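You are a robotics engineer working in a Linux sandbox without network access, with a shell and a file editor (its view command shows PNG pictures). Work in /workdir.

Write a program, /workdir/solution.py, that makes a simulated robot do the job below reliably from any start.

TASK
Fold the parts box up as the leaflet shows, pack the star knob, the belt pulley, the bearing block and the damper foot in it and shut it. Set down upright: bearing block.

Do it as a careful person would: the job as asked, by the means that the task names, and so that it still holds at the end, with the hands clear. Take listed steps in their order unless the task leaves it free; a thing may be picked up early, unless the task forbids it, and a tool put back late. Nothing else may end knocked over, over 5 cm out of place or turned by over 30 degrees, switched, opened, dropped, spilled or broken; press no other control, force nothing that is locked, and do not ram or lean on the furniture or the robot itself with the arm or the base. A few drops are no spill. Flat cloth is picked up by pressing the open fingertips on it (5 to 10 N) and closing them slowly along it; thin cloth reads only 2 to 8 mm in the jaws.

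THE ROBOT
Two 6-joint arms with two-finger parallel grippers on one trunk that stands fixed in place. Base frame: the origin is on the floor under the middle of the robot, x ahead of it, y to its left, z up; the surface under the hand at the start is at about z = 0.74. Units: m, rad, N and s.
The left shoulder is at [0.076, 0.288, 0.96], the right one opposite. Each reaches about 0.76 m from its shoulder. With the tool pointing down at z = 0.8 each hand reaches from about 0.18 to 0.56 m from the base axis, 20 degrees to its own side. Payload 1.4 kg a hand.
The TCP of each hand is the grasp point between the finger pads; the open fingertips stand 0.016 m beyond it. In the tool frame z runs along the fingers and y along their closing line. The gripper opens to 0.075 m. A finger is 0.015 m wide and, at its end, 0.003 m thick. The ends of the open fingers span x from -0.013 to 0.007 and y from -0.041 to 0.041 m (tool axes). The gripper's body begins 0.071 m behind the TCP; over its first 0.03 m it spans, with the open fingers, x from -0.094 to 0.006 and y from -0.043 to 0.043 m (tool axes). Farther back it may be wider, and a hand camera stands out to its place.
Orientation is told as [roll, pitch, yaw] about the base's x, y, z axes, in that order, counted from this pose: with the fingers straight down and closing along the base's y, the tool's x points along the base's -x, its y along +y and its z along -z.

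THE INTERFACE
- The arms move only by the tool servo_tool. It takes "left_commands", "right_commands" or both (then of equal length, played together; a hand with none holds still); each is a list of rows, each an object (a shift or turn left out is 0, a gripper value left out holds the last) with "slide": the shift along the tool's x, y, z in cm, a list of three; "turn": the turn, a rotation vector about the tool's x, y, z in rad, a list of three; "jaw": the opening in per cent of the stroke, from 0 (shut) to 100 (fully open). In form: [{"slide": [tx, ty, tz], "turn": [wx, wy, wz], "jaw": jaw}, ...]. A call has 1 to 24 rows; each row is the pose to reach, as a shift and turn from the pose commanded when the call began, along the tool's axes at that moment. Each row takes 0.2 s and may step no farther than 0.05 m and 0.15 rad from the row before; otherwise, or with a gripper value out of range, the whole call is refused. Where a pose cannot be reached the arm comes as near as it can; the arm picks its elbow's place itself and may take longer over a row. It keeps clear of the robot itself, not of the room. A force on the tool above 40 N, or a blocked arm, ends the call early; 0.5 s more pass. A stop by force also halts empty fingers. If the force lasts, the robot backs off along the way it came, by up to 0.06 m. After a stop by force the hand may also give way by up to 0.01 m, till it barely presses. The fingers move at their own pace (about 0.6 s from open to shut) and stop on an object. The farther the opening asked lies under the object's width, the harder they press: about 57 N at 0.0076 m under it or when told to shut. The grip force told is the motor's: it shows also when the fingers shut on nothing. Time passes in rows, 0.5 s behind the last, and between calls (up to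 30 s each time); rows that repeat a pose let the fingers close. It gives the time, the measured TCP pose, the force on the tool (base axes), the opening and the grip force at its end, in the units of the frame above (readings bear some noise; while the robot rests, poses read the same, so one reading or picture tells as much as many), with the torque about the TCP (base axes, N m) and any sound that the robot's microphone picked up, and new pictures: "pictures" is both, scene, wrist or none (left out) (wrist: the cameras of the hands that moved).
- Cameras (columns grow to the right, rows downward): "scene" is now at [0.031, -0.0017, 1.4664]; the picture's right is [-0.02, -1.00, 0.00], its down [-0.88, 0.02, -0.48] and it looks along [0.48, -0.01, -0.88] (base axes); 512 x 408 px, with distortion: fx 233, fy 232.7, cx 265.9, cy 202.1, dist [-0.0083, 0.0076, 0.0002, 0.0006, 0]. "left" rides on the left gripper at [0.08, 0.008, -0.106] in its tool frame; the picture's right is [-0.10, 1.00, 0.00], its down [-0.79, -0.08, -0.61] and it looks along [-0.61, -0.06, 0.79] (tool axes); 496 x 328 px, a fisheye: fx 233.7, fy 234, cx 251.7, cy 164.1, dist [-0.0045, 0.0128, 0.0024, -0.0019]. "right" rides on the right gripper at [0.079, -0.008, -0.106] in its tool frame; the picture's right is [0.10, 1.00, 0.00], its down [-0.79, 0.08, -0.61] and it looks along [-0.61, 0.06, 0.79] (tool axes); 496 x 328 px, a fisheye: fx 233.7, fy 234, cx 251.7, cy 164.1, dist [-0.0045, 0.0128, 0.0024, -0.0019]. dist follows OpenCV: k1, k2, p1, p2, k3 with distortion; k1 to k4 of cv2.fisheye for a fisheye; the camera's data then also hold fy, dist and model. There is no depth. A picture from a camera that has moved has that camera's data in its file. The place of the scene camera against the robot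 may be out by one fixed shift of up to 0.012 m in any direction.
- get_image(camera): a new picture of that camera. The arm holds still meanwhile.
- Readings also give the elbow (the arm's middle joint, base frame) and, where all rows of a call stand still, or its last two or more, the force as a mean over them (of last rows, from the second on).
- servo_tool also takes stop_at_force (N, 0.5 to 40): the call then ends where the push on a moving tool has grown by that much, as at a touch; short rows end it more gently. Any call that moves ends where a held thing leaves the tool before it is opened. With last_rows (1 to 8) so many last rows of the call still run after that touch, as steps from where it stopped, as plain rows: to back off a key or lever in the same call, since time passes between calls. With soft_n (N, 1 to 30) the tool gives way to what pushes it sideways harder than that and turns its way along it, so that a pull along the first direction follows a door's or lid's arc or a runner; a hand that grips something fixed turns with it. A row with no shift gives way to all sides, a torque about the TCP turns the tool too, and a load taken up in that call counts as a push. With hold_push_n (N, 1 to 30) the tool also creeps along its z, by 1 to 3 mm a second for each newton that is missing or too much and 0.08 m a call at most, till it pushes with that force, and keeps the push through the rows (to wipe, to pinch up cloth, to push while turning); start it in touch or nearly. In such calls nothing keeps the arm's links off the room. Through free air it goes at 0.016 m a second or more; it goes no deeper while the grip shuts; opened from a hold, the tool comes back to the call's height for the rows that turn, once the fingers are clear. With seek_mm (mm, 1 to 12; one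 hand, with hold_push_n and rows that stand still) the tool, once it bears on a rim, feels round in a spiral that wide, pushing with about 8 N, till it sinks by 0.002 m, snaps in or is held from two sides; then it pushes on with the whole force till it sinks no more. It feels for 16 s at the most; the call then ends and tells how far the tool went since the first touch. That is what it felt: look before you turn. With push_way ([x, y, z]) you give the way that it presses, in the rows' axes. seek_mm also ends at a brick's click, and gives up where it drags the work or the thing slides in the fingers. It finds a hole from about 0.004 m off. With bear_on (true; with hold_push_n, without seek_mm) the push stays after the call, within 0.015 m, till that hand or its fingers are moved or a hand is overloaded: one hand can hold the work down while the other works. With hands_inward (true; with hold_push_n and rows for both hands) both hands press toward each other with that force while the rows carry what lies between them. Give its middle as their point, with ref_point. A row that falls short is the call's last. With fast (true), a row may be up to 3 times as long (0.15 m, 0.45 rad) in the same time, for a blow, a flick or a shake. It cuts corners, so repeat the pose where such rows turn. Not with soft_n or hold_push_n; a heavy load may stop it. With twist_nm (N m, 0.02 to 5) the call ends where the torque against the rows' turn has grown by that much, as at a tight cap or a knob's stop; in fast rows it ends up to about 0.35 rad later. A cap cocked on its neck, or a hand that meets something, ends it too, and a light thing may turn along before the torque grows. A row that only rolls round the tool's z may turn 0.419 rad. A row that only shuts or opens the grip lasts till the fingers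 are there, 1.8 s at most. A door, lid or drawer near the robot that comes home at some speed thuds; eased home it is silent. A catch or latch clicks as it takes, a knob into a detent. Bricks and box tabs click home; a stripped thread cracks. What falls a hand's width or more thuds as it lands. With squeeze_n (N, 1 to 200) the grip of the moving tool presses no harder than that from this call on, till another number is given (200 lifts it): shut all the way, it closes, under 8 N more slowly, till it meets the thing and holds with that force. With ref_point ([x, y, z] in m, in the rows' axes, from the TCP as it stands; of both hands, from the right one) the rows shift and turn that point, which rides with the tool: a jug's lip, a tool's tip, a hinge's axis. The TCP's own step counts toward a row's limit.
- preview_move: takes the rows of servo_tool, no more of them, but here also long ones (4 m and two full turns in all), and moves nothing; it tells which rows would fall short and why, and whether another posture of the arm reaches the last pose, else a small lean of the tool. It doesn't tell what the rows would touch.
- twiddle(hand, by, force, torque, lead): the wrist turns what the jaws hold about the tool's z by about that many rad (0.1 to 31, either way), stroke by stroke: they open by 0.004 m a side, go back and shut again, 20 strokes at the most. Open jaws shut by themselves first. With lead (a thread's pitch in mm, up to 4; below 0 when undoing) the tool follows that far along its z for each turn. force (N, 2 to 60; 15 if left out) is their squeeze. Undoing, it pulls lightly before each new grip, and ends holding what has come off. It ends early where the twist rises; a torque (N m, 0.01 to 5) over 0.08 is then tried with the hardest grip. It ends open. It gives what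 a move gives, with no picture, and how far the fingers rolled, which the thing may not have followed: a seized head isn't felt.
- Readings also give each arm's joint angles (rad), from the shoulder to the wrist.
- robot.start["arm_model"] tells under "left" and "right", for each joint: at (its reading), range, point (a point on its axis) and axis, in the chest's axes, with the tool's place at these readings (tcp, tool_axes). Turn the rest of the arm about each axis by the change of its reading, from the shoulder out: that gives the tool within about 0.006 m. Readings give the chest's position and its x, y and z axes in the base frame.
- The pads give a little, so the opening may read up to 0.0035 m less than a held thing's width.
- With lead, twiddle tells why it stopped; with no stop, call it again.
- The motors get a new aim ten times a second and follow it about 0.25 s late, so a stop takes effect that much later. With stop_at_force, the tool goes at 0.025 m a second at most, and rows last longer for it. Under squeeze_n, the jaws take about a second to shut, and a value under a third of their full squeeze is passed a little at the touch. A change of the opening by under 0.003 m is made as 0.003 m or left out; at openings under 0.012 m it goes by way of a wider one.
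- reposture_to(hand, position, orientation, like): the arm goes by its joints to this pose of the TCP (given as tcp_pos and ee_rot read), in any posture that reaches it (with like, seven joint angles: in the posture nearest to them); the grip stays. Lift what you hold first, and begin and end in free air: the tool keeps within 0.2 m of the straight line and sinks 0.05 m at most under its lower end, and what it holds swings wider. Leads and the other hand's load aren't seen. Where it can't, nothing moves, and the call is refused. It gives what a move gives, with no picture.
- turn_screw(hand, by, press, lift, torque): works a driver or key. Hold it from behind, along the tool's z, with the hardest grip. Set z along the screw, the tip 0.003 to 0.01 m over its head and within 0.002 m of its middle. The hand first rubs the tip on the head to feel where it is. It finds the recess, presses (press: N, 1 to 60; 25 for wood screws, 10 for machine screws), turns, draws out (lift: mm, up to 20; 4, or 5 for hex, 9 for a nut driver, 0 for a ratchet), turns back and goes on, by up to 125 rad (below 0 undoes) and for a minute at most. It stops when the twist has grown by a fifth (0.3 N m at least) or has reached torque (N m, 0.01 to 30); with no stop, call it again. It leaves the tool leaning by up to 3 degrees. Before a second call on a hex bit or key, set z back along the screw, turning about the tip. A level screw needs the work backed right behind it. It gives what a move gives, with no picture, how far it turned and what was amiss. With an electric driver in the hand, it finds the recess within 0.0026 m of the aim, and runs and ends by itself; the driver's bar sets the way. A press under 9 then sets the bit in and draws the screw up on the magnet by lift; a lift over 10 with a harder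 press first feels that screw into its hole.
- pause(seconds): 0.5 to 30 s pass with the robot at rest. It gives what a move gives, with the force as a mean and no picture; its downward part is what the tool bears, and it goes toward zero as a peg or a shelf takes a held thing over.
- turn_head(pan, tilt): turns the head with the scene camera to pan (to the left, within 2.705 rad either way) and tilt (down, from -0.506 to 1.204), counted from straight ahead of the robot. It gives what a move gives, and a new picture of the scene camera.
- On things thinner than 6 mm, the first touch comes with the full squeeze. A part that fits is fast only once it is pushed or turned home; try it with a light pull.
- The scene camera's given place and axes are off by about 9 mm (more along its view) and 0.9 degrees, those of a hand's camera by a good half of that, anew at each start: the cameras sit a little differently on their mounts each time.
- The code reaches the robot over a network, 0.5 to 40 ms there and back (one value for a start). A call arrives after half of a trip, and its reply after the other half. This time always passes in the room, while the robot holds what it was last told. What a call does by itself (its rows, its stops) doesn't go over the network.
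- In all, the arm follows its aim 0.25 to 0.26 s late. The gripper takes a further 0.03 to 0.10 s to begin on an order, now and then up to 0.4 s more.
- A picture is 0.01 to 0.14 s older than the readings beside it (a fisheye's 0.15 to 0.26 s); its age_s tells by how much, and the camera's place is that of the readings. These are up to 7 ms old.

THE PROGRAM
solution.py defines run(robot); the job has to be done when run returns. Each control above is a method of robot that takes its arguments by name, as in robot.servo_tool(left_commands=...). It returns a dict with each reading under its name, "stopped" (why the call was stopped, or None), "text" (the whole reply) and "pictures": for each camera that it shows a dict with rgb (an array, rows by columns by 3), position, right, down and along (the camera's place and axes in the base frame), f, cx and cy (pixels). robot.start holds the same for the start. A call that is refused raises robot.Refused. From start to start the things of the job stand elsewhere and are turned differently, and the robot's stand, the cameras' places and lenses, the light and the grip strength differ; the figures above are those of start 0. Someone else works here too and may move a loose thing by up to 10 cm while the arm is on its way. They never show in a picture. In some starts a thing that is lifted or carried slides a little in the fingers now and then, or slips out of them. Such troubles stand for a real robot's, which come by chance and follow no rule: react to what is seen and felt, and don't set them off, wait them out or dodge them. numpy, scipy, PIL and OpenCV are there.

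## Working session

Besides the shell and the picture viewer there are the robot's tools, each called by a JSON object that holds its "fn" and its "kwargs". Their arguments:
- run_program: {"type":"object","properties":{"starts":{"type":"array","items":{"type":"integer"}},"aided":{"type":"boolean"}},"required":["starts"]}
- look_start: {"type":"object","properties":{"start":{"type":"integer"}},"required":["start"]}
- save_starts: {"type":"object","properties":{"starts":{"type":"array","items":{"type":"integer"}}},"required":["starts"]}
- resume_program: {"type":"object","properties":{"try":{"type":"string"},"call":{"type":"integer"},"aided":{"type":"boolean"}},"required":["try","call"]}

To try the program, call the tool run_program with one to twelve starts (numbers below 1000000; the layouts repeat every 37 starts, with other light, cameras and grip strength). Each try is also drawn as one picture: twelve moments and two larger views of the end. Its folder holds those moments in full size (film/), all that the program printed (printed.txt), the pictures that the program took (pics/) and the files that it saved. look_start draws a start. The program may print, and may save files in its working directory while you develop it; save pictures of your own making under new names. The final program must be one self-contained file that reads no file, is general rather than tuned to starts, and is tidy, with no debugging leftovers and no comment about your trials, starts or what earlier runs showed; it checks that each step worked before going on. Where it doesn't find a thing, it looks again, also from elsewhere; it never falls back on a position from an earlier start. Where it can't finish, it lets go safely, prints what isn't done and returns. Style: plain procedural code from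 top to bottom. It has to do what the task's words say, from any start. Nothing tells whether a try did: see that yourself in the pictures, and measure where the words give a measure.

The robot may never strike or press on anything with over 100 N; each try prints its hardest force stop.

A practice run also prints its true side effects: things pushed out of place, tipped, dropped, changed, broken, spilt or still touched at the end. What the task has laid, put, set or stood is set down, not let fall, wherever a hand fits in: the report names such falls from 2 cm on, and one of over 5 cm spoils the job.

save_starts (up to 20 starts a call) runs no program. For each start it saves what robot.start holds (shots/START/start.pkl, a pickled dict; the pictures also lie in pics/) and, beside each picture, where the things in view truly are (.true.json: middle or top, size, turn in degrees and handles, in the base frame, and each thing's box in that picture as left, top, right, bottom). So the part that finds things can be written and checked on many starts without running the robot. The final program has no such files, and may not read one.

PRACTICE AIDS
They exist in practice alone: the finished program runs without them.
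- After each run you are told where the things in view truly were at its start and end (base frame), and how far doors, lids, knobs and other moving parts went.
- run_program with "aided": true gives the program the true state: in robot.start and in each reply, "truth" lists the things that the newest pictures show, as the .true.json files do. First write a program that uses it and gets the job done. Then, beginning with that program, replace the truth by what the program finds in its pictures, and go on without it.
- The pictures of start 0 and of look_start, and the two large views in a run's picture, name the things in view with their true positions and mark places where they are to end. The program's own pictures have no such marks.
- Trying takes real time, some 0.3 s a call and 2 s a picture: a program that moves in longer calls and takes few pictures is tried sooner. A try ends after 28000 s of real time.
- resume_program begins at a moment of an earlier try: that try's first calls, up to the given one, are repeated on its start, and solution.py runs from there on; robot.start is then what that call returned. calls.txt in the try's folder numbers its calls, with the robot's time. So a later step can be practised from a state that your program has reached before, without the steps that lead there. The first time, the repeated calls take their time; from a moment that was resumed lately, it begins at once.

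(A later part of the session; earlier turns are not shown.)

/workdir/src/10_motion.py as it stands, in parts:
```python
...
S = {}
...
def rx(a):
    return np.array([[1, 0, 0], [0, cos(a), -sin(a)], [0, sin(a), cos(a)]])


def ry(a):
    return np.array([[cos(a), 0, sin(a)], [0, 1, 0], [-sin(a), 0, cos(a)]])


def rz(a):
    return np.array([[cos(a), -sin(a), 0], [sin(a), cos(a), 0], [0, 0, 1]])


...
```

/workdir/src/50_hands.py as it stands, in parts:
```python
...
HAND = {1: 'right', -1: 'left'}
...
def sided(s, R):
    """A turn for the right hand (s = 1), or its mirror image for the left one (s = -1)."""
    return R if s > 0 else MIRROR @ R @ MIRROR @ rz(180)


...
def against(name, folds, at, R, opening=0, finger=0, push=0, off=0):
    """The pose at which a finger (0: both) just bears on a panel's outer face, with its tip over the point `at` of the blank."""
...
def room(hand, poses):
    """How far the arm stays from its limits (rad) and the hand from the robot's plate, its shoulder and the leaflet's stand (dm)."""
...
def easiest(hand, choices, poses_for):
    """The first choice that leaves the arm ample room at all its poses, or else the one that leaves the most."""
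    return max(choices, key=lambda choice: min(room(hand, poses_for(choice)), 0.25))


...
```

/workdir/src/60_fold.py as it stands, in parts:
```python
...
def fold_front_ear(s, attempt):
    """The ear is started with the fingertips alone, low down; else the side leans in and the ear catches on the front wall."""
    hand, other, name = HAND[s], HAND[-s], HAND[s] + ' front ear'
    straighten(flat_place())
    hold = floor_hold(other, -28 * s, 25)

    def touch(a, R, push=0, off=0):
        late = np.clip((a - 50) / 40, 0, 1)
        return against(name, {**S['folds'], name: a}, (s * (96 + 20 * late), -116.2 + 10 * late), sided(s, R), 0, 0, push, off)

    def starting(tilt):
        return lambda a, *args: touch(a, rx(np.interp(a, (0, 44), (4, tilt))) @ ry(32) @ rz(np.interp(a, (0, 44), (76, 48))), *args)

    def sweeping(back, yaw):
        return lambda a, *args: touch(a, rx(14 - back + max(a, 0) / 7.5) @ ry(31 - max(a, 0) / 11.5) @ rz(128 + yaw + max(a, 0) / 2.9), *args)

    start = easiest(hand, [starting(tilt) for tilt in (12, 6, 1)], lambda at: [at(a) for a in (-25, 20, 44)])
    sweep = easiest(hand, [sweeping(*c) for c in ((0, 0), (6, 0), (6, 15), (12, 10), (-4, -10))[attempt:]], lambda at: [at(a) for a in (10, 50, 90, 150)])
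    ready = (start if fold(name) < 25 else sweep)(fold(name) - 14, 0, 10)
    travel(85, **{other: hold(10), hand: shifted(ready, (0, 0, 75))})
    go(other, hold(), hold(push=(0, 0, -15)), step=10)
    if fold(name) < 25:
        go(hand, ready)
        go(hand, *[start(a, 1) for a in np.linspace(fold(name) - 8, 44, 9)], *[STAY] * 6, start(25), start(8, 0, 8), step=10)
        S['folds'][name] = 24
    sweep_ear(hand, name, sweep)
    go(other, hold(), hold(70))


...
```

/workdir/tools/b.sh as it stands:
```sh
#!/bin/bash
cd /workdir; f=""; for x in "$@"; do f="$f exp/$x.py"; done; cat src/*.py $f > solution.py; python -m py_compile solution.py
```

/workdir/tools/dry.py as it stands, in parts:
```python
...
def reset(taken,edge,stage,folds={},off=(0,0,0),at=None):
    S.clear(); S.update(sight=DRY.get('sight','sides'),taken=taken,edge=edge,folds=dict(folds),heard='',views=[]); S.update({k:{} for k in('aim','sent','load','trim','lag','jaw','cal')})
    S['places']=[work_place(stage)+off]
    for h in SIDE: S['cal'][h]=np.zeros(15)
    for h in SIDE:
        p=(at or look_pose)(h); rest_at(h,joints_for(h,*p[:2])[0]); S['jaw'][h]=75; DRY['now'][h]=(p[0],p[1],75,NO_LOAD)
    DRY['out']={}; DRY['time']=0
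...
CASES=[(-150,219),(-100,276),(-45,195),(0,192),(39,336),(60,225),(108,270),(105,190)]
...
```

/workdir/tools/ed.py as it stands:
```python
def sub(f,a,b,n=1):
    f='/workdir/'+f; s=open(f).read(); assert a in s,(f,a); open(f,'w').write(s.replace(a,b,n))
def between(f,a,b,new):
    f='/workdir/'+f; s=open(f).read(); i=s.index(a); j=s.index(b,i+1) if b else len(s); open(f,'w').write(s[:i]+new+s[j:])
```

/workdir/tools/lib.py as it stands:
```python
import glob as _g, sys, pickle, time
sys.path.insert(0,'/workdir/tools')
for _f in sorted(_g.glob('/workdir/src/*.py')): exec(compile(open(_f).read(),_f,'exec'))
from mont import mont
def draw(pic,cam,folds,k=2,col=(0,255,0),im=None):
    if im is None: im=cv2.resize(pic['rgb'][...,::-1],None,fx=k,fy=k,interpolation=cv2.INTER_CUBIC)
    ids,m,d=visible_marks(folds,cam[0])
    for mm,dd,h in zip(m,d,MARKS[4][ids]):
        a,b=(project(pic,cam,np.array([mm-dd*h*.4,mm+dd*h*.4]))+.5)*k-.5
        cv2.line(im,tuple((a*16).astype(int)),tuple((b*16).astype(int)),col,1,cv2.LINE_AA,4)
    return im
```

```bash
cd /workdir && cat > /tmp/e.py <<'EOF'
exec(open('/workdir/tools/ed.py').read())
sub('src/60_fold.py','''    def starting(tilt):
        return lambda a, *args: touch(a, rx(np.interp(a, (0, 44), (4, tilt))) @ ry(32) @ rz(np.interp(a, (0, 44), (76, 48))), *args)
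''','''    def starting(*tilts):
        return lambda a, *args: touch(a, rx(np.interp(a, (0, 44), tilts)) @ ry(32) @ rz(np.interp(a, (0, 44), (76, 48))), *args)
''')
sub('src/60_fold.py','''    start = easiest(hand, [starting(tilt) for tilt in (12, 6, 1)], lambda at: [at(a) for a in (-25, 20, 44)])''',
'''    start = easiest(hand, [starting(*c) for c in ((4, 12), (0, 8), (-4, 6), (-8, 3), (-12, 0))], lambda at: [at(a) for a in (-25, 0, 20, 44)])''')
EOF
python /tmp/e.py
cat > /tmp/d.py <<'EOF'
import sys; sys.argv=['x']
exec(open('/workdir/tools/dry.py').read().split("if __name__")[0])
for s in (1,-1):
  for case in CASES:
    for off in ((0,0,0),(-10,0,-6*s),(10,10,6*s)):
        reset(*case,'flat',F2,off); hand=HAND[s]; name=hand+' front ear'
        def touch(a,R): return against(name,{**S['folds'],name:a},(s*96,-116.2),sided(s,R),0,0,0,0)
        out=[]
        for c in ((4, 12), (0, 8), (-4, 6), (-8, 3), (-12, 0)):
            out.append(room(hand,[touch(a,rx(np.interp(a,(0,44),c))@ry(32)@rz(np.interp(a,(0,44),(76,48)))) for a in (-25,0,20,44)]))
        print(s,case,off,np.round(S['places'][-1]),' '.join('%.2f'%o for o in out))
EOF
python /tmp/d.py
```

```text
1 (-150, 219) (0, 0, 0) [420.  70. -90.] 0.20 0.27 0.33 0.40 0.48
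1 (-150, 219) (-10, 0, -6) [410.  70. -96.] -0.02 0.05 0.12 0.19 0.28
1 (-150, 219) (10, 10, 6) [430.  80. -84.] 0.43 0.50 0.56 0.63 0.70
1 (-100, 276) (0, 0, 0) [420.  70. -90.] 0.20 0.27 0.33 0.40 0.48
1 (-100, 276) (-10, 0, -6) [410.  70. -96.] -0.02 0.05 0.12 0.19 0.28
1 (-100, 276) (10, 10, 6) [430.  80. -84.] 0.43 0.50 0.56 0.63 0.70
1 (-45, 195) (0, 0, 0) [420. 115. -90.] 0.20 0.27 0.33 0.40 0.48
1 (-45, 195) (-10, 0, -6) [410. 115. -96.] -0.02 0.05 0.12 0.19 0.28
1 (-45, 195) (10, 10, 6) [430. 125. -84.] 0.43 0.50 0.56 0.63 0.70
1 (0, 192) (0, 0, 0) [415. 160. -90.] 0.15 0.22 0.28 0.35 0.43
1 (0, 192) (-10, 0, -6) [405. 160. -96.] -0.07 -0.01 0.06 0.14 0.22
1 (0, 192) (10, 10, 6) [425. 170. -84.] 0.38 0.45 0.50 0.57 0.61
1 (39, 336) (0, 0, 0) [436. 199. -90.] 0.35 0.43 0.44 0.44 0.43
1 (39, 336) (-10, 0, -6) [426. 199. -96.] 0.12 0.21 0.28 0.28 0.27
1 (39, 336) (10, 10, 6) [446. 209. -84.] 0.59 0.59 0.58 0.55 0.48
1 (60, 225) (0, 0, 0) [404. 220. -90.] 0.04 0.11 0.17 0.24 0.32
1 (60, 225) (-10, 0, -6) [394. 220. -96.] -0.08 -0.08 -0.04 0.03 0.12
1 (60, 225) (10, 10, 6) [414. 230. -84.] 0.27 0.34 0.40 0.47 0.49
1 (108, 270) (0, 0, 0) [402. 268. -90.] 0.03 0.09 0.15 0.22 0.28
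1 (108, 270) (-10, 0, -6) [392. 268. -96.] -0.08 -0.08 -0.06 0.01 0.10
1 (108, 270) (10, 10, 6) [412. 278. -84.] 0.25 0.32 0.38 0.43 0.38
1 (105, 190) (0, 0, 0) [402. 265. -90.] 0.03 0.09 0.15 0.22 0.29
1 (105, 190) (-10, 0, -6) [392. 265. -96.] -0.08 -0.08 -0.06 0.01 0.10
1 (105, 190) (10, 10, 6) [412. 275. -84.] 0.25 0.32 0.38 0.44 0.39
-1 (-150, 219) (0, 0, 0) [420.  70. -90.] 0.20 0.27 0.33 0.40 0.48
-1 (-150, 219) (-10, 0, 6) [410.  70. -84.] -0.02 0.05 0.12 0.19 0.28
-1 (-150, 219) (10, 10, -6) [430.  80. -96.] 0.43 0.50 0.56 0.63 0.70
-1 (-100, 276) (0, 0, 0) [420.  70. -90.] 0.20 0.27 0.33 0.40 0.48
-1 (-100, 276) (-10, 0, 6) [410.  70. -84.] -0.02 0.05 0.12 0.19 0.28
-1 (-100, 276) (10, 10, -6) [430.  80. -96.] 0.43 0.50 0.56 0.63 0.70
-1 (-45, 195) (0, 0, 0) [420. 115. -90.] 0.20 0.27 0.33 0.40 0.48
-1 (-45, 195) (-10, 0, 6) [410. 115. -84.] -0.02 0.05 0.12 0.19 0.28
-1 (-45, 195) (10, 10, -6) [430. 125. -96.] 0.43 0.50 0.56 0.63 0.68
-1 (0, 192) (0, 0, 0) [415. 160. -90.] 0.15 0.22 0.28 0.35 0.43
-1 (0, 192) (-10, 0, 6) [405. 160. -84.] -0.07 -0.01 0.06 0.14 0.22
-1 (0, 192) (10, 10, -6) [425. 170. -96.] 0.38 0.45 0.50 0.57 0.61
-1 (39, 336) (0, 0, 0) [436. 199. -90.] 0.35 0.43 0.49 0.56 0.63
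-1 (39, 336) (-10, 0, 6) [426. 199. -84.] 0.12 0.21 0.28 0.35 0.43
-1 (39, 336) (10, 10, -6) [446. 209. -96.] 0.59 0.66 0.62 0.55 0.47
-1 (60, 225) (0, 0, 0) [404. 220. -90.] 0.04 0.11 0.17 0.24 0.32
-1 (60, 225) (-10, 0, 6) [394. 220. -84.] -0.08 -0.08 -0.04 0.03 0.12
-1 (60, 225) (10, 10, -6) [414. 230. -96.] 0.27 0.34 0.40 0.47 0.50
-1 (108, 270) (0, 0, 0) [402. 268. -90.] 0.03 0.09 0.15 0.22 0.30
-1 (108, 270) (-10, 0, 6) [392. 268. -84.] -0.08 -0.08 -0.06 0.01 0.10
-1 (108, 270) (10, 10, -6) [412. 278. -96.] 0.25 0.32 0.38 0.45 0.40
-1 (105, 190) (0, 0, 0) [402. 265. -90.] 0.03 0.09 0.15 0.22 0.30
-1 (105, 190) (-10, 0, 6) [392. 265. -84.] -0.08 -0.08 -0.06 0.01 0.10
-1 (105, 190) (10, 10, -6) [412. 275. -96.] 0.25 0.32 0.38 0.45 0.40
```

```bash
cd /workdir && cat > /tmp/e.py <<'EOF'
exec(open('/workdir/tools/ed.py').read())
sub('src/60_fold.py','((4, 12), (0, 8), (-4, 6), (-8, 3), (-12, 0))','((-4, 6), (-8, 3), (-12, 0))')
EOF
python /tmp/e.py; python tools/dry.py re le; tools/b.sh r0 r1 s3
```

```text
re 33s rtray@109 all -150:8 108:-17 | rtable@109 60:9 108:9 105:9
le 33s arms@0 0:9 | ltable@109 60:9 108:9 105:9 | rreach@0 108:-1 | lq6@81 108:2 | rreach@113 105:1 | lq6@83 105:4
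```

{"fn": "resume_program", "kwargs": {"try": "093_start59", "call": 111, "aided": true}}

```text
start 59: the program ran to its end; ended at 867 s after 258 calls; force stops 0; side effects: none; picture: runs/097_start59/film.png
truly, at the start (base frame, m): parts box middle [0.263, 0.244, 0.741], turned -93.0 degrees; star knob middle [0.23, 0.017, 0.756], turned -92.0 degrees; parts box inside top [0.265, 0.244, 0.743], turned -93.0 degrees; belt pulley middle [0.228, -0.055, 0.755], turned -92.0 degrees; bearing block middle [0.328, 0.014, 0.758], turned -2.0 degrees; damper foot middle [0.326, -0.058, 0.756], turned -92.0 degrees; order tray middle [0.279, -0.021, 0.747], turned -92.0 degrees; parts box back wall middle [0.356, 0.238, 0.741], turned to -0.0 degrees (shut 90.0, open 0.0); parts box left side middle [0.27, 0.352, 0.741], turned to 0.0 degrees (shut 90.0, open 0.0); parts box left back ear middle [0.362, 0.346, 0.741], turned to 0.0 degrees (shut 90.0, open 0.0); parts box right side middle [0.257, 0.136, 0.741], turned to 0.0 degrees (shut 90.0, open 0.0); parts box right back ear middle [0.349, 0.13, 0.741], turned to 0.0 degrees (shut 90.0, open 0.0); parts box front wall middle [0.17, 0.249, 0.741], turned to -0.0 degrees (shut 90.0, open 0.0); parts box lid middle [0.444, 0.233, 0.741], turned to -0.0 degrees (shut 90.0, open 0.0); parts box wall top middle [0.145, 0.251, 0.741], turned to -0.0 degrees (shut 90.0, open 0.0); parts box left lid wing middle [0.453, 0.331, 0.741], turned to 0.0 degrees (shut 90.0, open 0.0)
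truly, at the end (base frame, m): parts box inside top [0.391, 0.166, 0.743], turned -87.0 degrees; parts box wall top middle [0.321, 0.163, 0.785], turned to 88.4 degrees (shut 90.0, open 0.0); parts box front wall middle [0.318, 0.163, 0.763], turned to 89.3 degrees (shut 90.0, open 0.0); parts box left lid wing middle [0.389, 0.249, 0.765], turned to 87.6 degrees (shut 90.0, open 0.0); parts box left side middle [0.386, 0.252, 0.763], turned to 90.5 degrees (shut 90.0, open 0.0); parts box right lid wing middle [0.397, 0.084, 0.765], turned to 87.7 degrees (shut 90.0, open 0.0); parts box right side middle [0.394, 0.08, 0.763], turned to 91.3 degrees (shut 90.0, open 0.0); parts box lid middle [0.395, 0.166, 0.781], turned to 93.0 degrees (shut 90.0, open 0.0); order tray middle [0.279, -0.021, 0.747], turned -92.0 degrees; shirt basket middle [0.33, -0.29, 0.77], turned -90.0 degrees; blue t-shirt middle [0.338, -0.299, 0.777], its own corners (two of the hem, then the upper outer ends) [[0.314, -0.328, 0.745], [0.325, -0.269, 0.745], [0.308, -0.21, 0.745], [0.384, -0.345, 0.745]], the middle of its top edge [0.352, -0.272, 0.804], 19% lying open; folded blue t-shirt middle [0.305, 0.645, 0.771], turned -89.0 degrees; box leaflet middle [0.611, 0.548, 0.873], turned -98.0 degrees; folded blue t-shirt middle [0.315, 0.649, 0.75], turned -91.0 degrees
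truly, parts that move: parts box back wall turns from 90 (shut) to 0 (open) degrees: -0 at the start, -0.9 to 90.6 on the way, 89.9 at the end; parts box left side turns from 90 (shut) to 0 (open) degrees: 0 at the start, 0 to 91.8 on the way, 90.5 at the end; parts box left back ear turns from 90 (shut) to 0 (open) degrees: 0 at the start, -12.9 to 148.9 on the way, 89.5 at the end; parts box right side turns from 90 (shut) to 0 (open) degrees: 0 at the start, 0 to 91.8 on the way, 91.3 at the end; parts box right back ear turns from 90 (shut) to 0 (open) degrees: 0 at the start, -12.8 to 146.6 on the way, 90 at the end; parts box front wall turns from 90 (shut) to 0 (open) degrees: -0 at the start, -0 to 91 on the way, 89.3 at the end; parts box lid turns from 90 (shut) to 0 (open) degrees: -0 at the start, -0.1 to 93 on the way, 93 at the end; parts box wall top turns from 90 (shut) to 0 (open) degrees: -0 at the start, -0 to 89.9 on the way, 88.4 at the end
113:RS86 RFE-13 RBE-13; 124:RS78 RFE85; 135:LS75 LFE82; 150:RS86 LS86 FW20; 171:LFE90 FW89 WT90 IW89; 186:LS92 LBE88; 201:RS92 RBE86; 248:LW60 RW63; 275:bel l-12 [1 0] ; 294:dam l12 [ 0 -4] ; 309:sta l-20 [ 1 -1] ; 324:bea l0 [ 0 -3] ; 328:LID15; 340:BW39; 369:LID93 FL87 LW88 RW88;
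```

View /workdir/runs/097_start59/film.png

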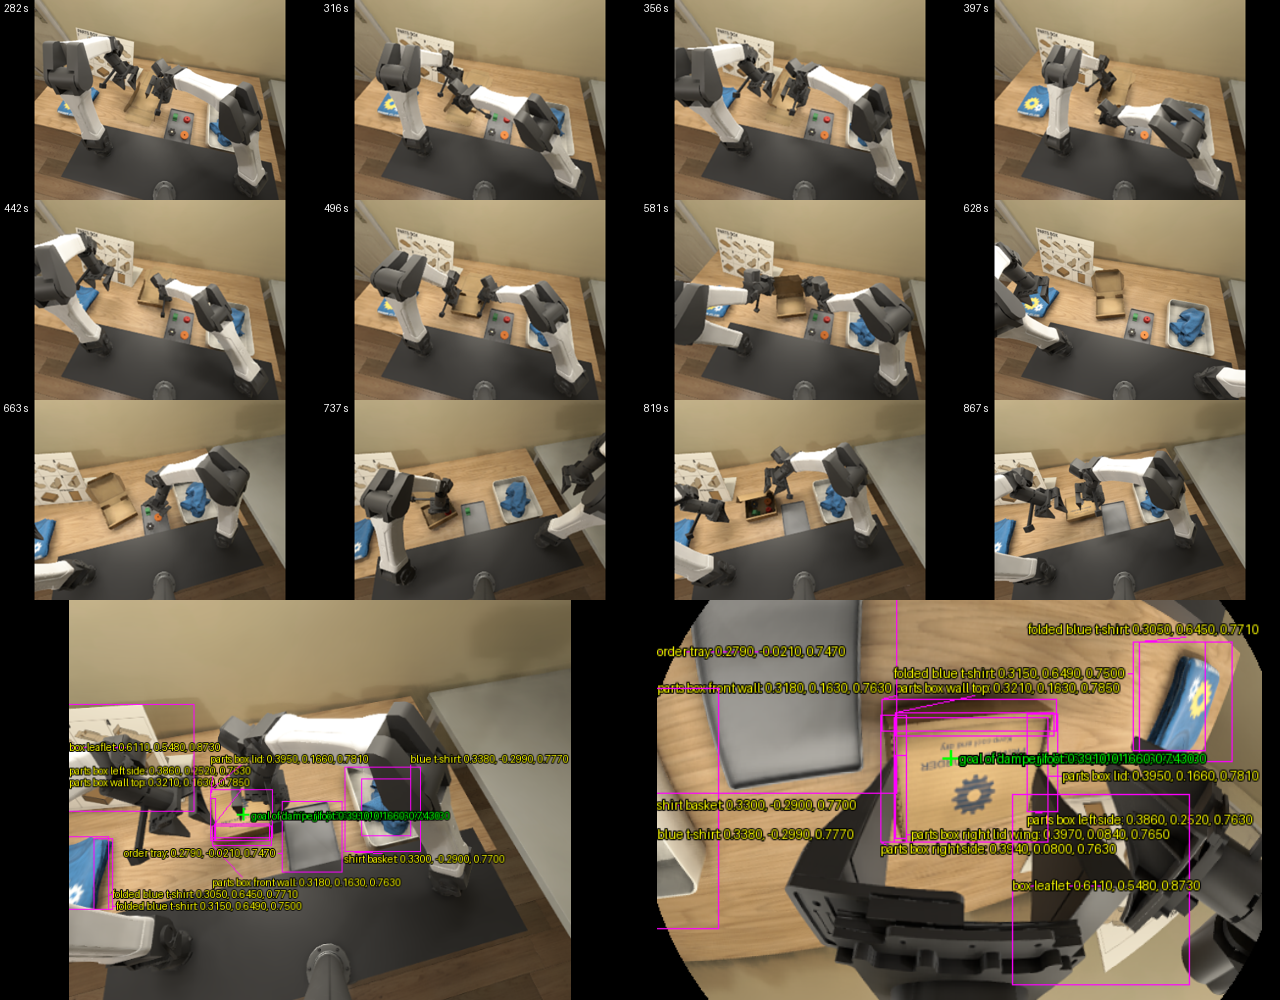

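{"fn": "resume_program", "kwargs": {"try": "093_start69", "call": 101, "aided": true}}

```text
start 69: the program ran to its end; ended at 858 s after 288 calls; force stops 0; side effects: none; picture: runs/098_start69/film.png
truly, at the start (base frame, m): parts box middle [0.428, 0.115, 0.741], turned -88.0 degrees; star knob middle [0.292, -0.097, 0.756], turned -109.0 degrees; parts box inside top [0.43, 0.115, 0.743], turned -88.0 degrees; belt pulley middle [0.269, -0.165, 0.755], turned -109.0 degrees; bearing block middle [0.385, -0.129, 0.758], turned -19.0 degrees; damper foot middle [0.362, -0.197, 0.756], turned -109.0 degrees; parts box wall top middle [0.31, 0.111, 0.741], turned to -0.0 degrees (shut 90.0, open 0.0); parts box front wall middle [0.335, 0.112, 0.741], turned to -0.0 degrees (shut 90.0, open 0.0); parts box inner wall middle [0.285, 0.111, 0.741], turned to 0.0 degrees (shut 90.0, open 0.0); parts box right front ear middle [0.336, 0.004, 0.741], turned to -0.0 degrees (shut 90.0, open 0.0); parts box left front ear middle [0.33, 0.22, 0.741], turned to -0.0 degrees (shut 90.0, open 0.0); parts box right side middle [0.431, 0.007, 0.741], turned to 0.0 degrees (shut 90.0, open 0.0); parts box left side middle [0.425, 0.223, 0.741], turned to 0.0 degrees (shut 90.0, open 0.0); order tray middle [0.328, -0.147, 0.747], turned -109.0 degrees; parts box back wall middle [0.521, 0.117, 0.741], turned to -0.0 degrees (shut 90.0, open 0.0); parts box right back ear middle [0.523, 0.009, 0.741], turned to 0.0 degrees (shut 90.0, open 0.0)
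truly, at the end (base frame, m): parts box inside top [0.386, 0.078, 0.743], turned -87.0 degrees; parts box wall top middle [0.316, 0.074, 0.785], turned to 88.8 degrees (shut 90.0, open 0.0); parts box front wall middle [0.313, 0.074, 0.763], turned to 89.3 degrees (shut 90.0, open 0.0); parts box left lid wing middle [0.382, 0.161, 0.765], turned to 87.5 degrees (shut 90.0, open 0.0); parts box left side middle [0.379, 0.164, 0.763], turned to 90.2 degrees (shut 90.0, open 0.0); parts box right lid wing middle [0.392, -0.005, 0.765], turned to 87.4 degrees (shut 90.0, open 0.0); parts box right side middle [0.39, -0.009, 0.763], turned to 89.3 degrees (shut 90.0, open 0.0); parts box lid middle [0.389, 0.078, 0.782], turned to 92.0 degrees (shut 90.0, open 0.0); order tray middle [0.328, -0.147, 0.747], turned -109.0 degrees; folded blue t-shirt middle [0.355, 0.545, 0.771], turned -89.0 degrees; shirt basket middle [0.38, -0.39, 0.77], turned -90.0 degrees; blue t-shirt middle [0.388, -0.399, 0.777], its own corners (two of the hem, then the upper outer ends) [[0.364, -0.428, 0.745], [0.375, -0.369, 0.745], [0.358, -0.31, 0.745], [0.434, -0.445, 0.745]], the middle of its top edge [0.402, -0.372, 0.804], 19% lying open; folded blue t-shirt middle [0.365, 0.549, 0.75], turned -91.0 degrees
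truly, parts that move: parts box wall top turns from 90 (shut) to 0 (open) degrees: -0 at the start, -0 to 97.7 on the way, 88.8 at the end; parts box front wall turns from 90 (shut) to 0 (open) degrees: -0 at the start, -0 to 90.8 on the way, 89.3 at the end; parts box inner wall turns from 90 (shut) to 0 (open) degrees: 0 at the start, 0 to 109 on the way, 90.2 at the end; parts box right front ear turns from 90 (shut) to 0 (open) degrees: -0 at the start, -33 to 146.4 on the way, 89.5 at the end; parts box left front ear turns from 90 (shut) to 0 (open) degrees: -0 at the start, -29.1 to 147.8 on the way, 89.6 at the end; parts box right side turns from 90 (shut) to 0 (open) degrees: 0 at the start, 0 to 147.8 on the way, 89.3 at the end; parts box left side turns from 90 (shut) to 0 (open) degrees: 0 at the start, 0 to 146.9 on the way, 90.2 at the end; parts box back wall turns from 90 (shut) to 0 (open) degrees: -0 at the start, -0.9 to 90.6 on the way, 90.4 at the end
103:RS86 RFE-14 RBE-14; 114:RS78 RFE86; 125:LS78 LFE87; 140:RS86 LS86 FW22; 157:FW89 WT91 IW88; 172:LBE90; 187:LS90 RBE83; 234:LW60; 254:bea r28 [-1  1] ; 270:sta l0 [ 1 -7] ; packing: stopped in row 3 (right hand): the held thing left the tool; the commanded pose is now the measured one
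packing: stopped in row 3 (right hand): the held thing left the tool; the commanded pose is now the measured one
323:dam r20 [ 4 -1] ; 342:bel r12 [ 4 -1] ; 348:BW39 RW62; 360:; 389:RBE90 LID92 FL88 LW88 RW87;
```

{"fn": "resume_program", "kwargs": {"try": "093_start63", "call": 99, "aided": true}}

```text
start 63: the program ran to its end; ended at 786 s after 250 calls; force stops 0; side effects: none; picture: runs/099_start63/film.png
truly, at the start (base frame, m): parts box middle [0.417, 0.265, 0.741], turned -94.0 degrees; star knob middle [0.544, 0.052, 0.756], turned 179.0 degrees; parts box inside top [0.419, 0.265, 0.743], turned -94.0 degrees; belt pulley middle [0.472, 0.053, 0.755], turned 179.0 degrees; bearing block middle [0.542, -0.046, 0.758], turned -91.0 degrees; damper foot middle [0.47, -0.045, 0.756], turned 179.0 degrees; parts box front wall middle [0.324, 0.272, 0.741], turned to -0.0 degrees (shut 90.0, open 0.0); parts box wall top middle [0.3, 0.273, 0.741], turned to -0.0 degrees (shut 90.0, open 0.0); parts box inner wall middle [0.275, 0.275, 0.741], turned to -0.0 degrees (shut 90.0, open 0.0); parts box right front ear middle [0.314, 0.164, 0.741], turned to -0.0 degrees (shut 90.0, open 0.0); parts box left front ear middle [0.33, 0.379, 0.741], turned to -0.0 degrees (shut 90.0, open 0.0); parts box right side middle [0.41, 0.157, 0.741], turned to 0.0 degrees (shut 90.0, open 0.0); parts box left side middle [0.425, 0.373, 0.741], turned to 0.0 degrees (shut 90.0, open 0.0); parts box back wall middle [0.51, 0.258, 0.741], turned to -0.0 degrees (shut 90.0, open 0.0); parts box right back ear middle [0.502, 0.151, 0.741], turned to 0.0 degrees (shut 90.0, open 0.0); parts box left back ear middle [0.518, 0.366, 0.741], turned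 to 0.0 degrees (shut 90.0, open 0.0)
truly, at the end (base frame, m): parts box inside top [0.385, 0.211, 0.743], turned -86.0 degrees; parts box wall top middle [0.315, 0.206, 0.785], turned to 89.6 degrees (shut 90.0, open 0.0); parts box front wall middle [0.312, 0.206, 0.763], turned to 89.3 degrees (shut 90.0, open 0.0); parts box lid flap middle [0.322, 0.207, 0.763], turned to 88.3 degrees (shut 90.0, open 0.0); parts box left lid wing middle [0.38, 0.294, 0.766], turned to 87.4 degrees (shut 90.0, open 0.0); parts box left side middle [0.377, 0.298, 0.763], turned to 89.6 degrees (shut 90.0, open 0.0); parts box right lid wing middle [0.392, 0.129, 0.766], turned to 87.5 degrees (shut 90.0, open 0.0); parts box right side middle [0.389, 0.125, 0.763], turned to 90.2 degrees (shut 90.0, open 0.0); parts box lid middle [0.388, 0.211, 0.782], turned to 91.9 degrees (shut 90.0, open 0.0); order tray middle [0.507, 0.003, 0.747], turned 179.0 degrees; shirt basket middle [0.48, -0.24, 0.77], turned -90.0 degrees; blue t-shirt middle [0.488, -0.249, 0.777], its own corners (two of the hem, then the upper outer ends) [[0.464, -0.278, 0.745], [0.475, -0.219, 0.745], [0.458, -0.16, 0.745], [0.534, -0.295, 0.745]], the middle of its top edge [0.502, -0.222, 0.804], 19% lying open
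truly, parts that move: parts box front wall turns from 90 (shut) to 0 (open) degrees: -0 at the start, -0 to 90.8 on the way, 89.3 at the end; parts box wall top turns from 90 (shut) to 0 (open) degrees: -0 at the start, -0 to 90.8 on the way, 89.6 at the end; parts box inner wall turns from 90 (shut) to 0 (open) degrees: -0 at the start, -0 to 103 on the way, 89.4 at the end; parts box right front ear turns from 90 (shut) to 0 (open) degrees: -0 at the start, -41.1 to 146.1 on the way, 89.5 at the end; parts box left front ear turns from 90 (shut) to 0 (open) degrees: -0 at the start, -53.8 to 138.2 on the way, 89.6 at the end; parts box right side turns from 90 (shut) to 0 (open) degrees: 0 at the start, 0 to 149.9 on the way, 90.2 at the end; parts box left side turns from 90 (shut) to 0 (open) degrees: 0 at the start, 0 to 153.4 on the way, 89.6 at the end; parts box back wall turns from 90 (shut) to 0 (open) degrees: -0 at the start, -0.8 to 90.6 on the way, 90.1 at the end
101:RS87 RFE-18 RBE-18; 112:RS79 RFE86; 123:LS79 LFE81; 138:RS87 LS89 FW22; 158:LFE90 FW89 WT91 IW88; 174:LBE88; 189:RBE85; 236:LW59; 253:bea l36 [ 0 -2] ; 271:dam l20 [-3 -3] ; 286:bel l0 [-2  1] ; 304:sta l28 [-4 -1] ; 308:BW39 RW63; 320: d[0 4 1]; 349:RBE90 LID92 FL88 LW87 RW88;
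```

{"fn": "resume_program", "kwargs": {"try": "093_start39", "call": 113, "aided": true}}

```text
start 39: the program ran to its end; ended at 854 s after 255 calls; force stops 0; side effects: none; picture: runs/100_start39/film.png
truly, at the start (base frame, m): parts box middle [0.272, 0.135, 0.741], turned -120.0 degrees; star knob middle [0.222, -0.07, 0.756], turned -103.0 degrees; parts box inside top [0.274, 0.134, 0.743], turned -120.0 degrees; belt pulley middle [0.206, -0.14, 0.755], turned -103.0 degrees; bearing block middle [0.318, -0.092, 0.758], turned -13.0 degrees; damper foot middle [0.302, -0.162, 0.756], turned -103.0 degrees; order tray middle [0.263, -0.116, 0.747], turned -103.0 degrees; parts box right lid wing middle [0.381, -0.043, 0.741], turned to 0.0 degrees (shut 90.0, open 0.0); parts box right back ear middle [0.297, -0.005, 0.741], turned to 0.0 degrees (shut 90.0, open 0.0); parts box back wall middle [0.353, 0.088, 0.741], turned to -0.0 degrees (shut 90.0, open 0.0); parts box left side middle [0.327, 0.228, 0.741], turned to 0.0 degrees (shut 90.0, open 0.0); parts box left back ear middle [0.407, 0.181, 0.741], turned to 0.0 degrees (shut 90.0, open 0.0); parts box right side middle [0.217, 0.042, 0.741], turned to 0.0 degrees (shut 90.0, open 0.0); parts box front wall middle [0.192, 0.182, 0.741], turned to -0.0 degrees (shut 90.0, open 0.0); parts box lid middle [0.428, 0.043, 0.741], turned to 0.0 degrees (shut 90.0, open 0.0); parts box wall top middle [0.17, 0.195, 0.741], turned to -0.0 degrees (shut 90.0, open 0.0)
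truly, at the end (base frame, m): parts box inside top [0.379, 0.085, 0.743], turned -84.0 degrees; parts box wall top middle [0.309, 0.078, 0.785], turned to 88.2 degrees (shut 90.0, open 0.0); parts box front wall middle [0.306, 0.078, 0.763], turned to 89.3 degrees (shut 90.0, open 0.0); parts box left lid wing middle [0.371, 0.168, 0.765], turned to 87.6 degrees (shut 90.0, open 0.0); parts box left side middle [0.368, 0.171, 0.763], turned to 90.4 degrees (shut 90.0, open 0.0); parts box lid middle [0.382, 0.086, 0.781], turned to 92.4 degrees (shut 90.0, open 0.0); parts box right lid wing middle [0.389, 0.003, 0.765], turned to 87.5 degrees (shut 90.0, open 0.0); parts box right side middle [0.386, -0.001, 0.763], turned to 90.2 degrees (shut 90.0, open 0.0); order tray middle [0.263, -0.116, 0.747], turned -103.0 degrees; folded blue t-shirt middle [0.305, 0.545, 0.771], turned -89.0 degrees; box leaflet middle [0.571, 0.467, 0.873], turned -92.0 degrees; folded blue t-shirt middle [0.315, 0.549, 0.75], turned -91.0 degrees; shirt basket middle [0.33, -0.39, 0.77], turned -90.0 degrees; blue t-shirt middle [0.338, -0.399, 0.777], its own corners (two of the hem, then the upper outer ends) [[0.314, -0.428, 0.745], [0.325, -0.369, 0.745], [0.308, -0.31, 0.745], [0.384, -0.445, 0.745]], the middle of its top edge [0.352, -0.372, 0.804], 19% lying open
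truly, parts that move: parts box right lid wing turns from 90 (shut) to 0 (open) degrees: 0 at the start, -0.8 to 113.5 on the way, 87.5 at the end; parts box right back ear turns from 90 (shut) to 0 (open) degrees: 0 at the start, -30.5 to 147.5 on the way, 90.1 at the end; parts box back wall turns from 90 (shut) to 0 (open) degrees: -0 at the start, -0.9 to 90.6 on the way, 90.3 at the end; parts box left side turns from 90 (shut) to 0 (open) degrees: 0 at the start, 0 to 150.7 on the way, 90.4 at the end; parts box left back ear turns from 90 (shut) to 0 (open) degrees: 0 at the start, -44.6 to 155.6 on the way, 91.4 at the end; parts box right side turns from 90 (shut) to 0 (open) degrees: 0 at the start, 0 to 147.2 on the way, 90.2 at the end; parts box front wall turns from 90 (shut) to 0 (open) degrees: -0 at the start, -0 to 90.7 on the way, 89.3 at the end; parts box lid turns from 90 (shut) to 0 (open) degrees: 0 at the start, -0.1 to 92.4 on the way, 92.4 at the end
115:RS86 RFE-13 RBE-13; 126:RS77 RFE86; 137:LS79 LFE85; 152:RS86 LS88 FW22; 169:LFE90 FW89 WT90 IW89; 185:RS90 LS92 LBE92; 200:RBE87; 247:LW59 RW63; 271:bel r-20 [3 1] ; 287:sta l-20 [2 0] ; 305:dam l36 [  1 -13] ; 323:bea l28 [-5 -4] ; 327:BW39; 339:; 368:LID92 FL88 LW88 RW88 d[-1  2  5];
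```

{"fn": "resume_program", "kwargs": {"try": "093_start47", "call": 191, "aided": true}}

```text
start 47: the program ran to its end; ended at 1029 s after 243 calls; force stops 0; side effects: none; picture: runs/101_start47/film.png
truly, at the start (base frame, m): parts box middle [0.412, 0.248, 0.741], turned 26.0 degrees; star knob middle [0.496, -0.042, 0.756], turned 98.0 degrees; parts box inside top [0.412, 0.25, 0.743], turned 26.0 degrees; belt pulley middle [0.485, 0.029, 0.755], turned 98.0 degrees; bearing block middle [0.399, -0.056, 0.758], turned -172.0 degrees; damper foot middle [0.388, 0.015, 0.756], turned 98.0 degrees; parts box left side middle [0.315, 0.2, 0.741], turned to 0.0 degrees (shut 90.0, open 0.0); parts box left back ear middle [0.275, 0.283, 0.741], turned to 0.0 degrees (shut 90.0, open 0.0); parts box back wall middle [0.371, 0.332, 0.741], turned to -0.0 degrees (shut 90.0, open 0.0); parts box left front ear middle [0.358, 0.115, 0.741], turned to -0.0 degrees (shut 90.0, open 0.0); parts box left lid wing middle [0.243, 0.37, 0.741], turned to 0.0 degrees (shut 90.0, open 0.0); parts box front wall middle [0.454, 0.164, 0.741], turned to -0.0 degrees (shut 90.0, open 0.0); parts box lid middle [0.332, 0.411, 0.741], turned to 0.0 degrees (shut 90.0, open 0.0); parts box wall top middle [0.465, 0.142, 0.741], turned to -0.0 degrees (shut 90.0, open 0.0); blue t-shirt middle [0.388, -0.249, 0.777], its own corners (two of the hem, then the upper outer ends) [[0.364, -0.278, 0.745], [0.375, -0.219, 0.745], [0.358, -0.16, 0.745], [0.434, -0.295, 0.745]], the middle of its top edge [0.402, -0.222, 0.804], 19% lying open; parts box right side middle [0.509, 0.296, 0.741], turned to 0.0 degrees (shut 90.0, open 0.0)
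truly, at the end (base frame, m): parts box inside top [0.384, 0.18, 0.743], turned -87.0 degrees; parts box wall top middle [0.314, 0.176, 0.785], turned to 88.4 degrees (shut 90.0, open 0.0); parts box front wall middle [0.31, 0.175, 0.763], turned to 89.3 degrees (shut 90.0, open 0.0); parts box left lid wing middle [0.38, 0.262, 0.765], turned to 87.5 degrees (shut 90.0, open 0.0); parts box left side middle [0.377, 0.266, 0.763], turned to 90.1 degrees (shut 90.0, open 0.0); parts box lid middle [0.387, 0.18, 0.782], turned to 92.3 degrees (shut 90.0, open 0.0); parts box right lid wing middle [0.39, 0.097, 0.765], turned to 87.6 degrees (shut 90.0, open 0.0); parts box right side middle [0.387, 0.093, 0.763], turned to 90.5 degrees (shut 90.0, open 0.0); order tray middle [0.429, -0.016, 0.747], turned 103.0 degrees; shirt basket middle [0.38, -0.24, 0.77], turned -90.0 degrees; blue t-shirt middle [0.388, -0.249, 0.777], its own corners (two of the hem, then the upper outer ends) [[0.364, -0.278, 0.745], [0.375, -0.219, 0.745], [0.358, -0.16, 0.745], [0.434, -0.295, 0.745]], the middle of its top edge [0.402, -0.222, 0.804], 19% lying open
truly, parts that move: parts box left side turns from 90 (shut) to 0 (open) degrees: 0 at the start, 0 to 146.7 on the way, 90.1 at the end; parts box left back ear turns from 90 (shut) to 0 (open) degrees: 0 at the start, -28.1 to 147.7 on the way, 89.7 at the end; parts box back wall turns from 90 (shut) to 0 (open) degrees: -0 at the start, -0.8 to 90.6 on the way, 90.2 at the end; parts box left front ear turns from 90 (shut) to 0 (open) degrees: -0 at the start, -28.2 to 143 on the way, 89.5 at the end; parts box left lid wing turns from 90 (shut) to 0 (open) degrees: 0 at the start, 0 to 109.9 on the way, 87.5 at the end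; parts box front wall turns from 90 (shut) to 0 (open) degrees: -0 at the start, -0 to 91 on the way, 89.3 at the end; parts box lid turns from 90 (shut) to 0 (open) degrees: 0 at the start, 0 to 92.3 on the way, 92.3 at the end; parts box wall top turns from 90 (shut) to 0 (open) degrees: -0 at the start, -0 to 97.6 on the way, 88.4 at the end
193:RS86 RFE-12 RBE-12; 204:RS78 RFE85; 215:LS78 LFE84; 230:RS86 LS86 FW20; 250:RFE90 LFE90 FW89 WT90 IW89; 265:RS90 LBE87; 280:LS90 RBE85; 327:LW59; 344:bel l20 [-4 -6] ; 359:sta l28 [-1 -4] ; 374:dam l0 [-3 -3] ; 389:bea l28 [-5 -6] ; 393:BW39 RW63; 405:; 434:RBE90 LID92 FL88 LW88 RW88;
```

{"fn": "resume_program", "kwargs": {"try": "093_start53", "call": 99, "aided": true}}

```text
start 53: the program ran to its end; ended at 737 s after 230 calls; force stops 0; side effects: none; picture: runs/102_start53/film.png
truly, at the start (base frame, m): parts box middle [0.382, 0.118, 0.741], turned -110.0 degrees; star knob middle [0.29, -0.195, 0.756], turned 65.0 degrees; parts box inside top [0.383, 0.117, 0.743], turned -110.0 degrees; belt pulley middle [0.32, -0.129, 0.755], turned 65.0 degrees; bearing block middle [0.201, -0.154, 0.758], turned 155.0 degrees; damper foot middle [0.231, -0.088, 0.756], turned 65.0 degrees; parts box right front ear middle [0.255, 0.048, 0.741], turned to -0.0 degrees (shut 90.0, open 0.0); parts box right side middle [0.345, 0.016, 0.741], turned to 0.0 degrees (shut 90.0, open 0.0); parts box front wall middle [0.294, 0.149, 0.741], turned to -0.0 degrees (shut 90.0, open 0.0); parts box wall top middle [0.27, 0.158, 0.741], turned to -0.0 degrees (shut 90.0, open 0.0); parts box inner wall middle [0.247, 0.166, 0.741], turned to 0.0 degrees (shut 90.0, open 0.0); parts box right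 back ear middle [0.432, -0.015, 0.741], turned to 0.0 degrees (shut 90.0, open 0.0); order tray middle [0.26, -0.141, 0.747], turned 65.0 degrees; parts box back wall middle [0.469, 0.086, 0.741], turned to -0.0 degrees (shut 90.0, open 0.0); parts box left front ear middle [0.329, 0.252, 0.741], turned to -0.0 degrees (shut 90.0, open 0.0); parts box left side middle [0.418, 0.219, 0.741], turned to 0.0 degrees (shut 90.0, open 0.0)
truly, at the end (base frame, m): parts box middle [0.367, 0.082, 0.741], turned -76.0 degrees; star knob middle [0.29, -0.195, 0.756], turned 65.0 degrees; parts box inside top [0.368, 0.083, 0.743], turned -76.0 degrees; belt pulley middle [0.32, -0.129, 0.755], turned 65.0 degrees; bearing block middle [0.201, -0.154, 0.758], turned 155.0 degrees; damper foot middle [0.231, -0.088, 0.756], turned 65.0 degrees; folded blue t-shirt middle [0.305, 0.545, 0.771], turned -89.0 degrees; blue t-shirt middle [0.338, -0.399, 0.777], its own corners (two of the hem, then the upper outer ends) [[0.314, -0.428, 0.745], [0.325, -0.369, 0.745], [0.308, -0.31, 0.745], [0.384, -0.445, 0.745]], the middle of its top edge [0.352, -0.372, 0.804], 19% lying open; shirt basket middle [0.33, -0.39, 0.77], turned -90.0 degrees; folded blue t-shirt middle [0.315, 0.549, 0.75], turned -91.0 degrees; box leaflet middle [0.573, 0.529, 0.873], turned -89.0 degrees; parts box left side middle [0.346, 0.166, 0.763], turned to 91.7 degrees (shut 90.0, open 0.0); order tray middle [0.26, -0.141, 0.747], turned 65.0 degrees; parts box left lid wing middle [0.488, 0.206, 0.825], turned to 59.2 degrees (shut 90.0, open 0.0); parts box left back ear middle [0.418, 0.158, 0.762], turned to 90.2 degrees (shut 90.0, open 0.0)
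truly, parts that move: parts box right front ear turns from 90 (shut) to 0 (open) degrees: -0 at the start, -46.4 to 141.7 on the way, 89.5 at the end; parts box right side turns from 90 (shut) to 0 (open) degrees: 0 at the start, 0 to 151.2 on the way, 89.1 at the end; parts box front wall turns from 90 (shut) to 0 (open) degrees: -0 at the start, -0 to 90.8 on the way, 89.3 at the end; parts box wall top turns from 90 (shut) to 0 (open) degrees: -0 at the start, -0 to 97.7 on the way, 90 at the end; parts box inner wall turns from 90 (shut) to 0 (open) degrees: 0 at the start, 0 to 109.1 on the way, 89 at the end; parts box right back ear turns from 90 (shut) to 0 (open) degrees: 0 at the start, -46.3 to 140.3 on the way, 84.3 at the end; parts box back wall turns from 90 (shut) to 0 (open) degrees: -0 at the start, -0.9 to 75.9 on the way, 37.7 at the end; parts box left front ear turns from 90 (shut) to 0 (open) degrees: -0 at the start, -27.9 to 144.7 on the way, 89.6 at the end
101:RS88 RFE-20 RBE-20; 112:RS78 RFE83; 123:LS76 LFE85; 138:RS88 LS86 FW21; 155:RFE90 LFE90 FW89 WT90 IW89; 170:LBE90; 186:LS90 RBE82; 233:LW59; packing: the bearing block was not seen
packing: the bearing block was not seen
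packing: the bearing block was not seen
packing: the bearing block was not seen
packing: the bearing block was not seen
packing: the bearing block was not seen
packing: the bearing block was not seen
packing: the bearing block was not seen
packing: the bearing block was not seen
packing: the bearing block was not seen
FAIL 329 Trouble('not all parts are packed') [('<lambda>', 1925), ('lid_on', 1918), ('ending', 1915), ('pack', 1643)]
```

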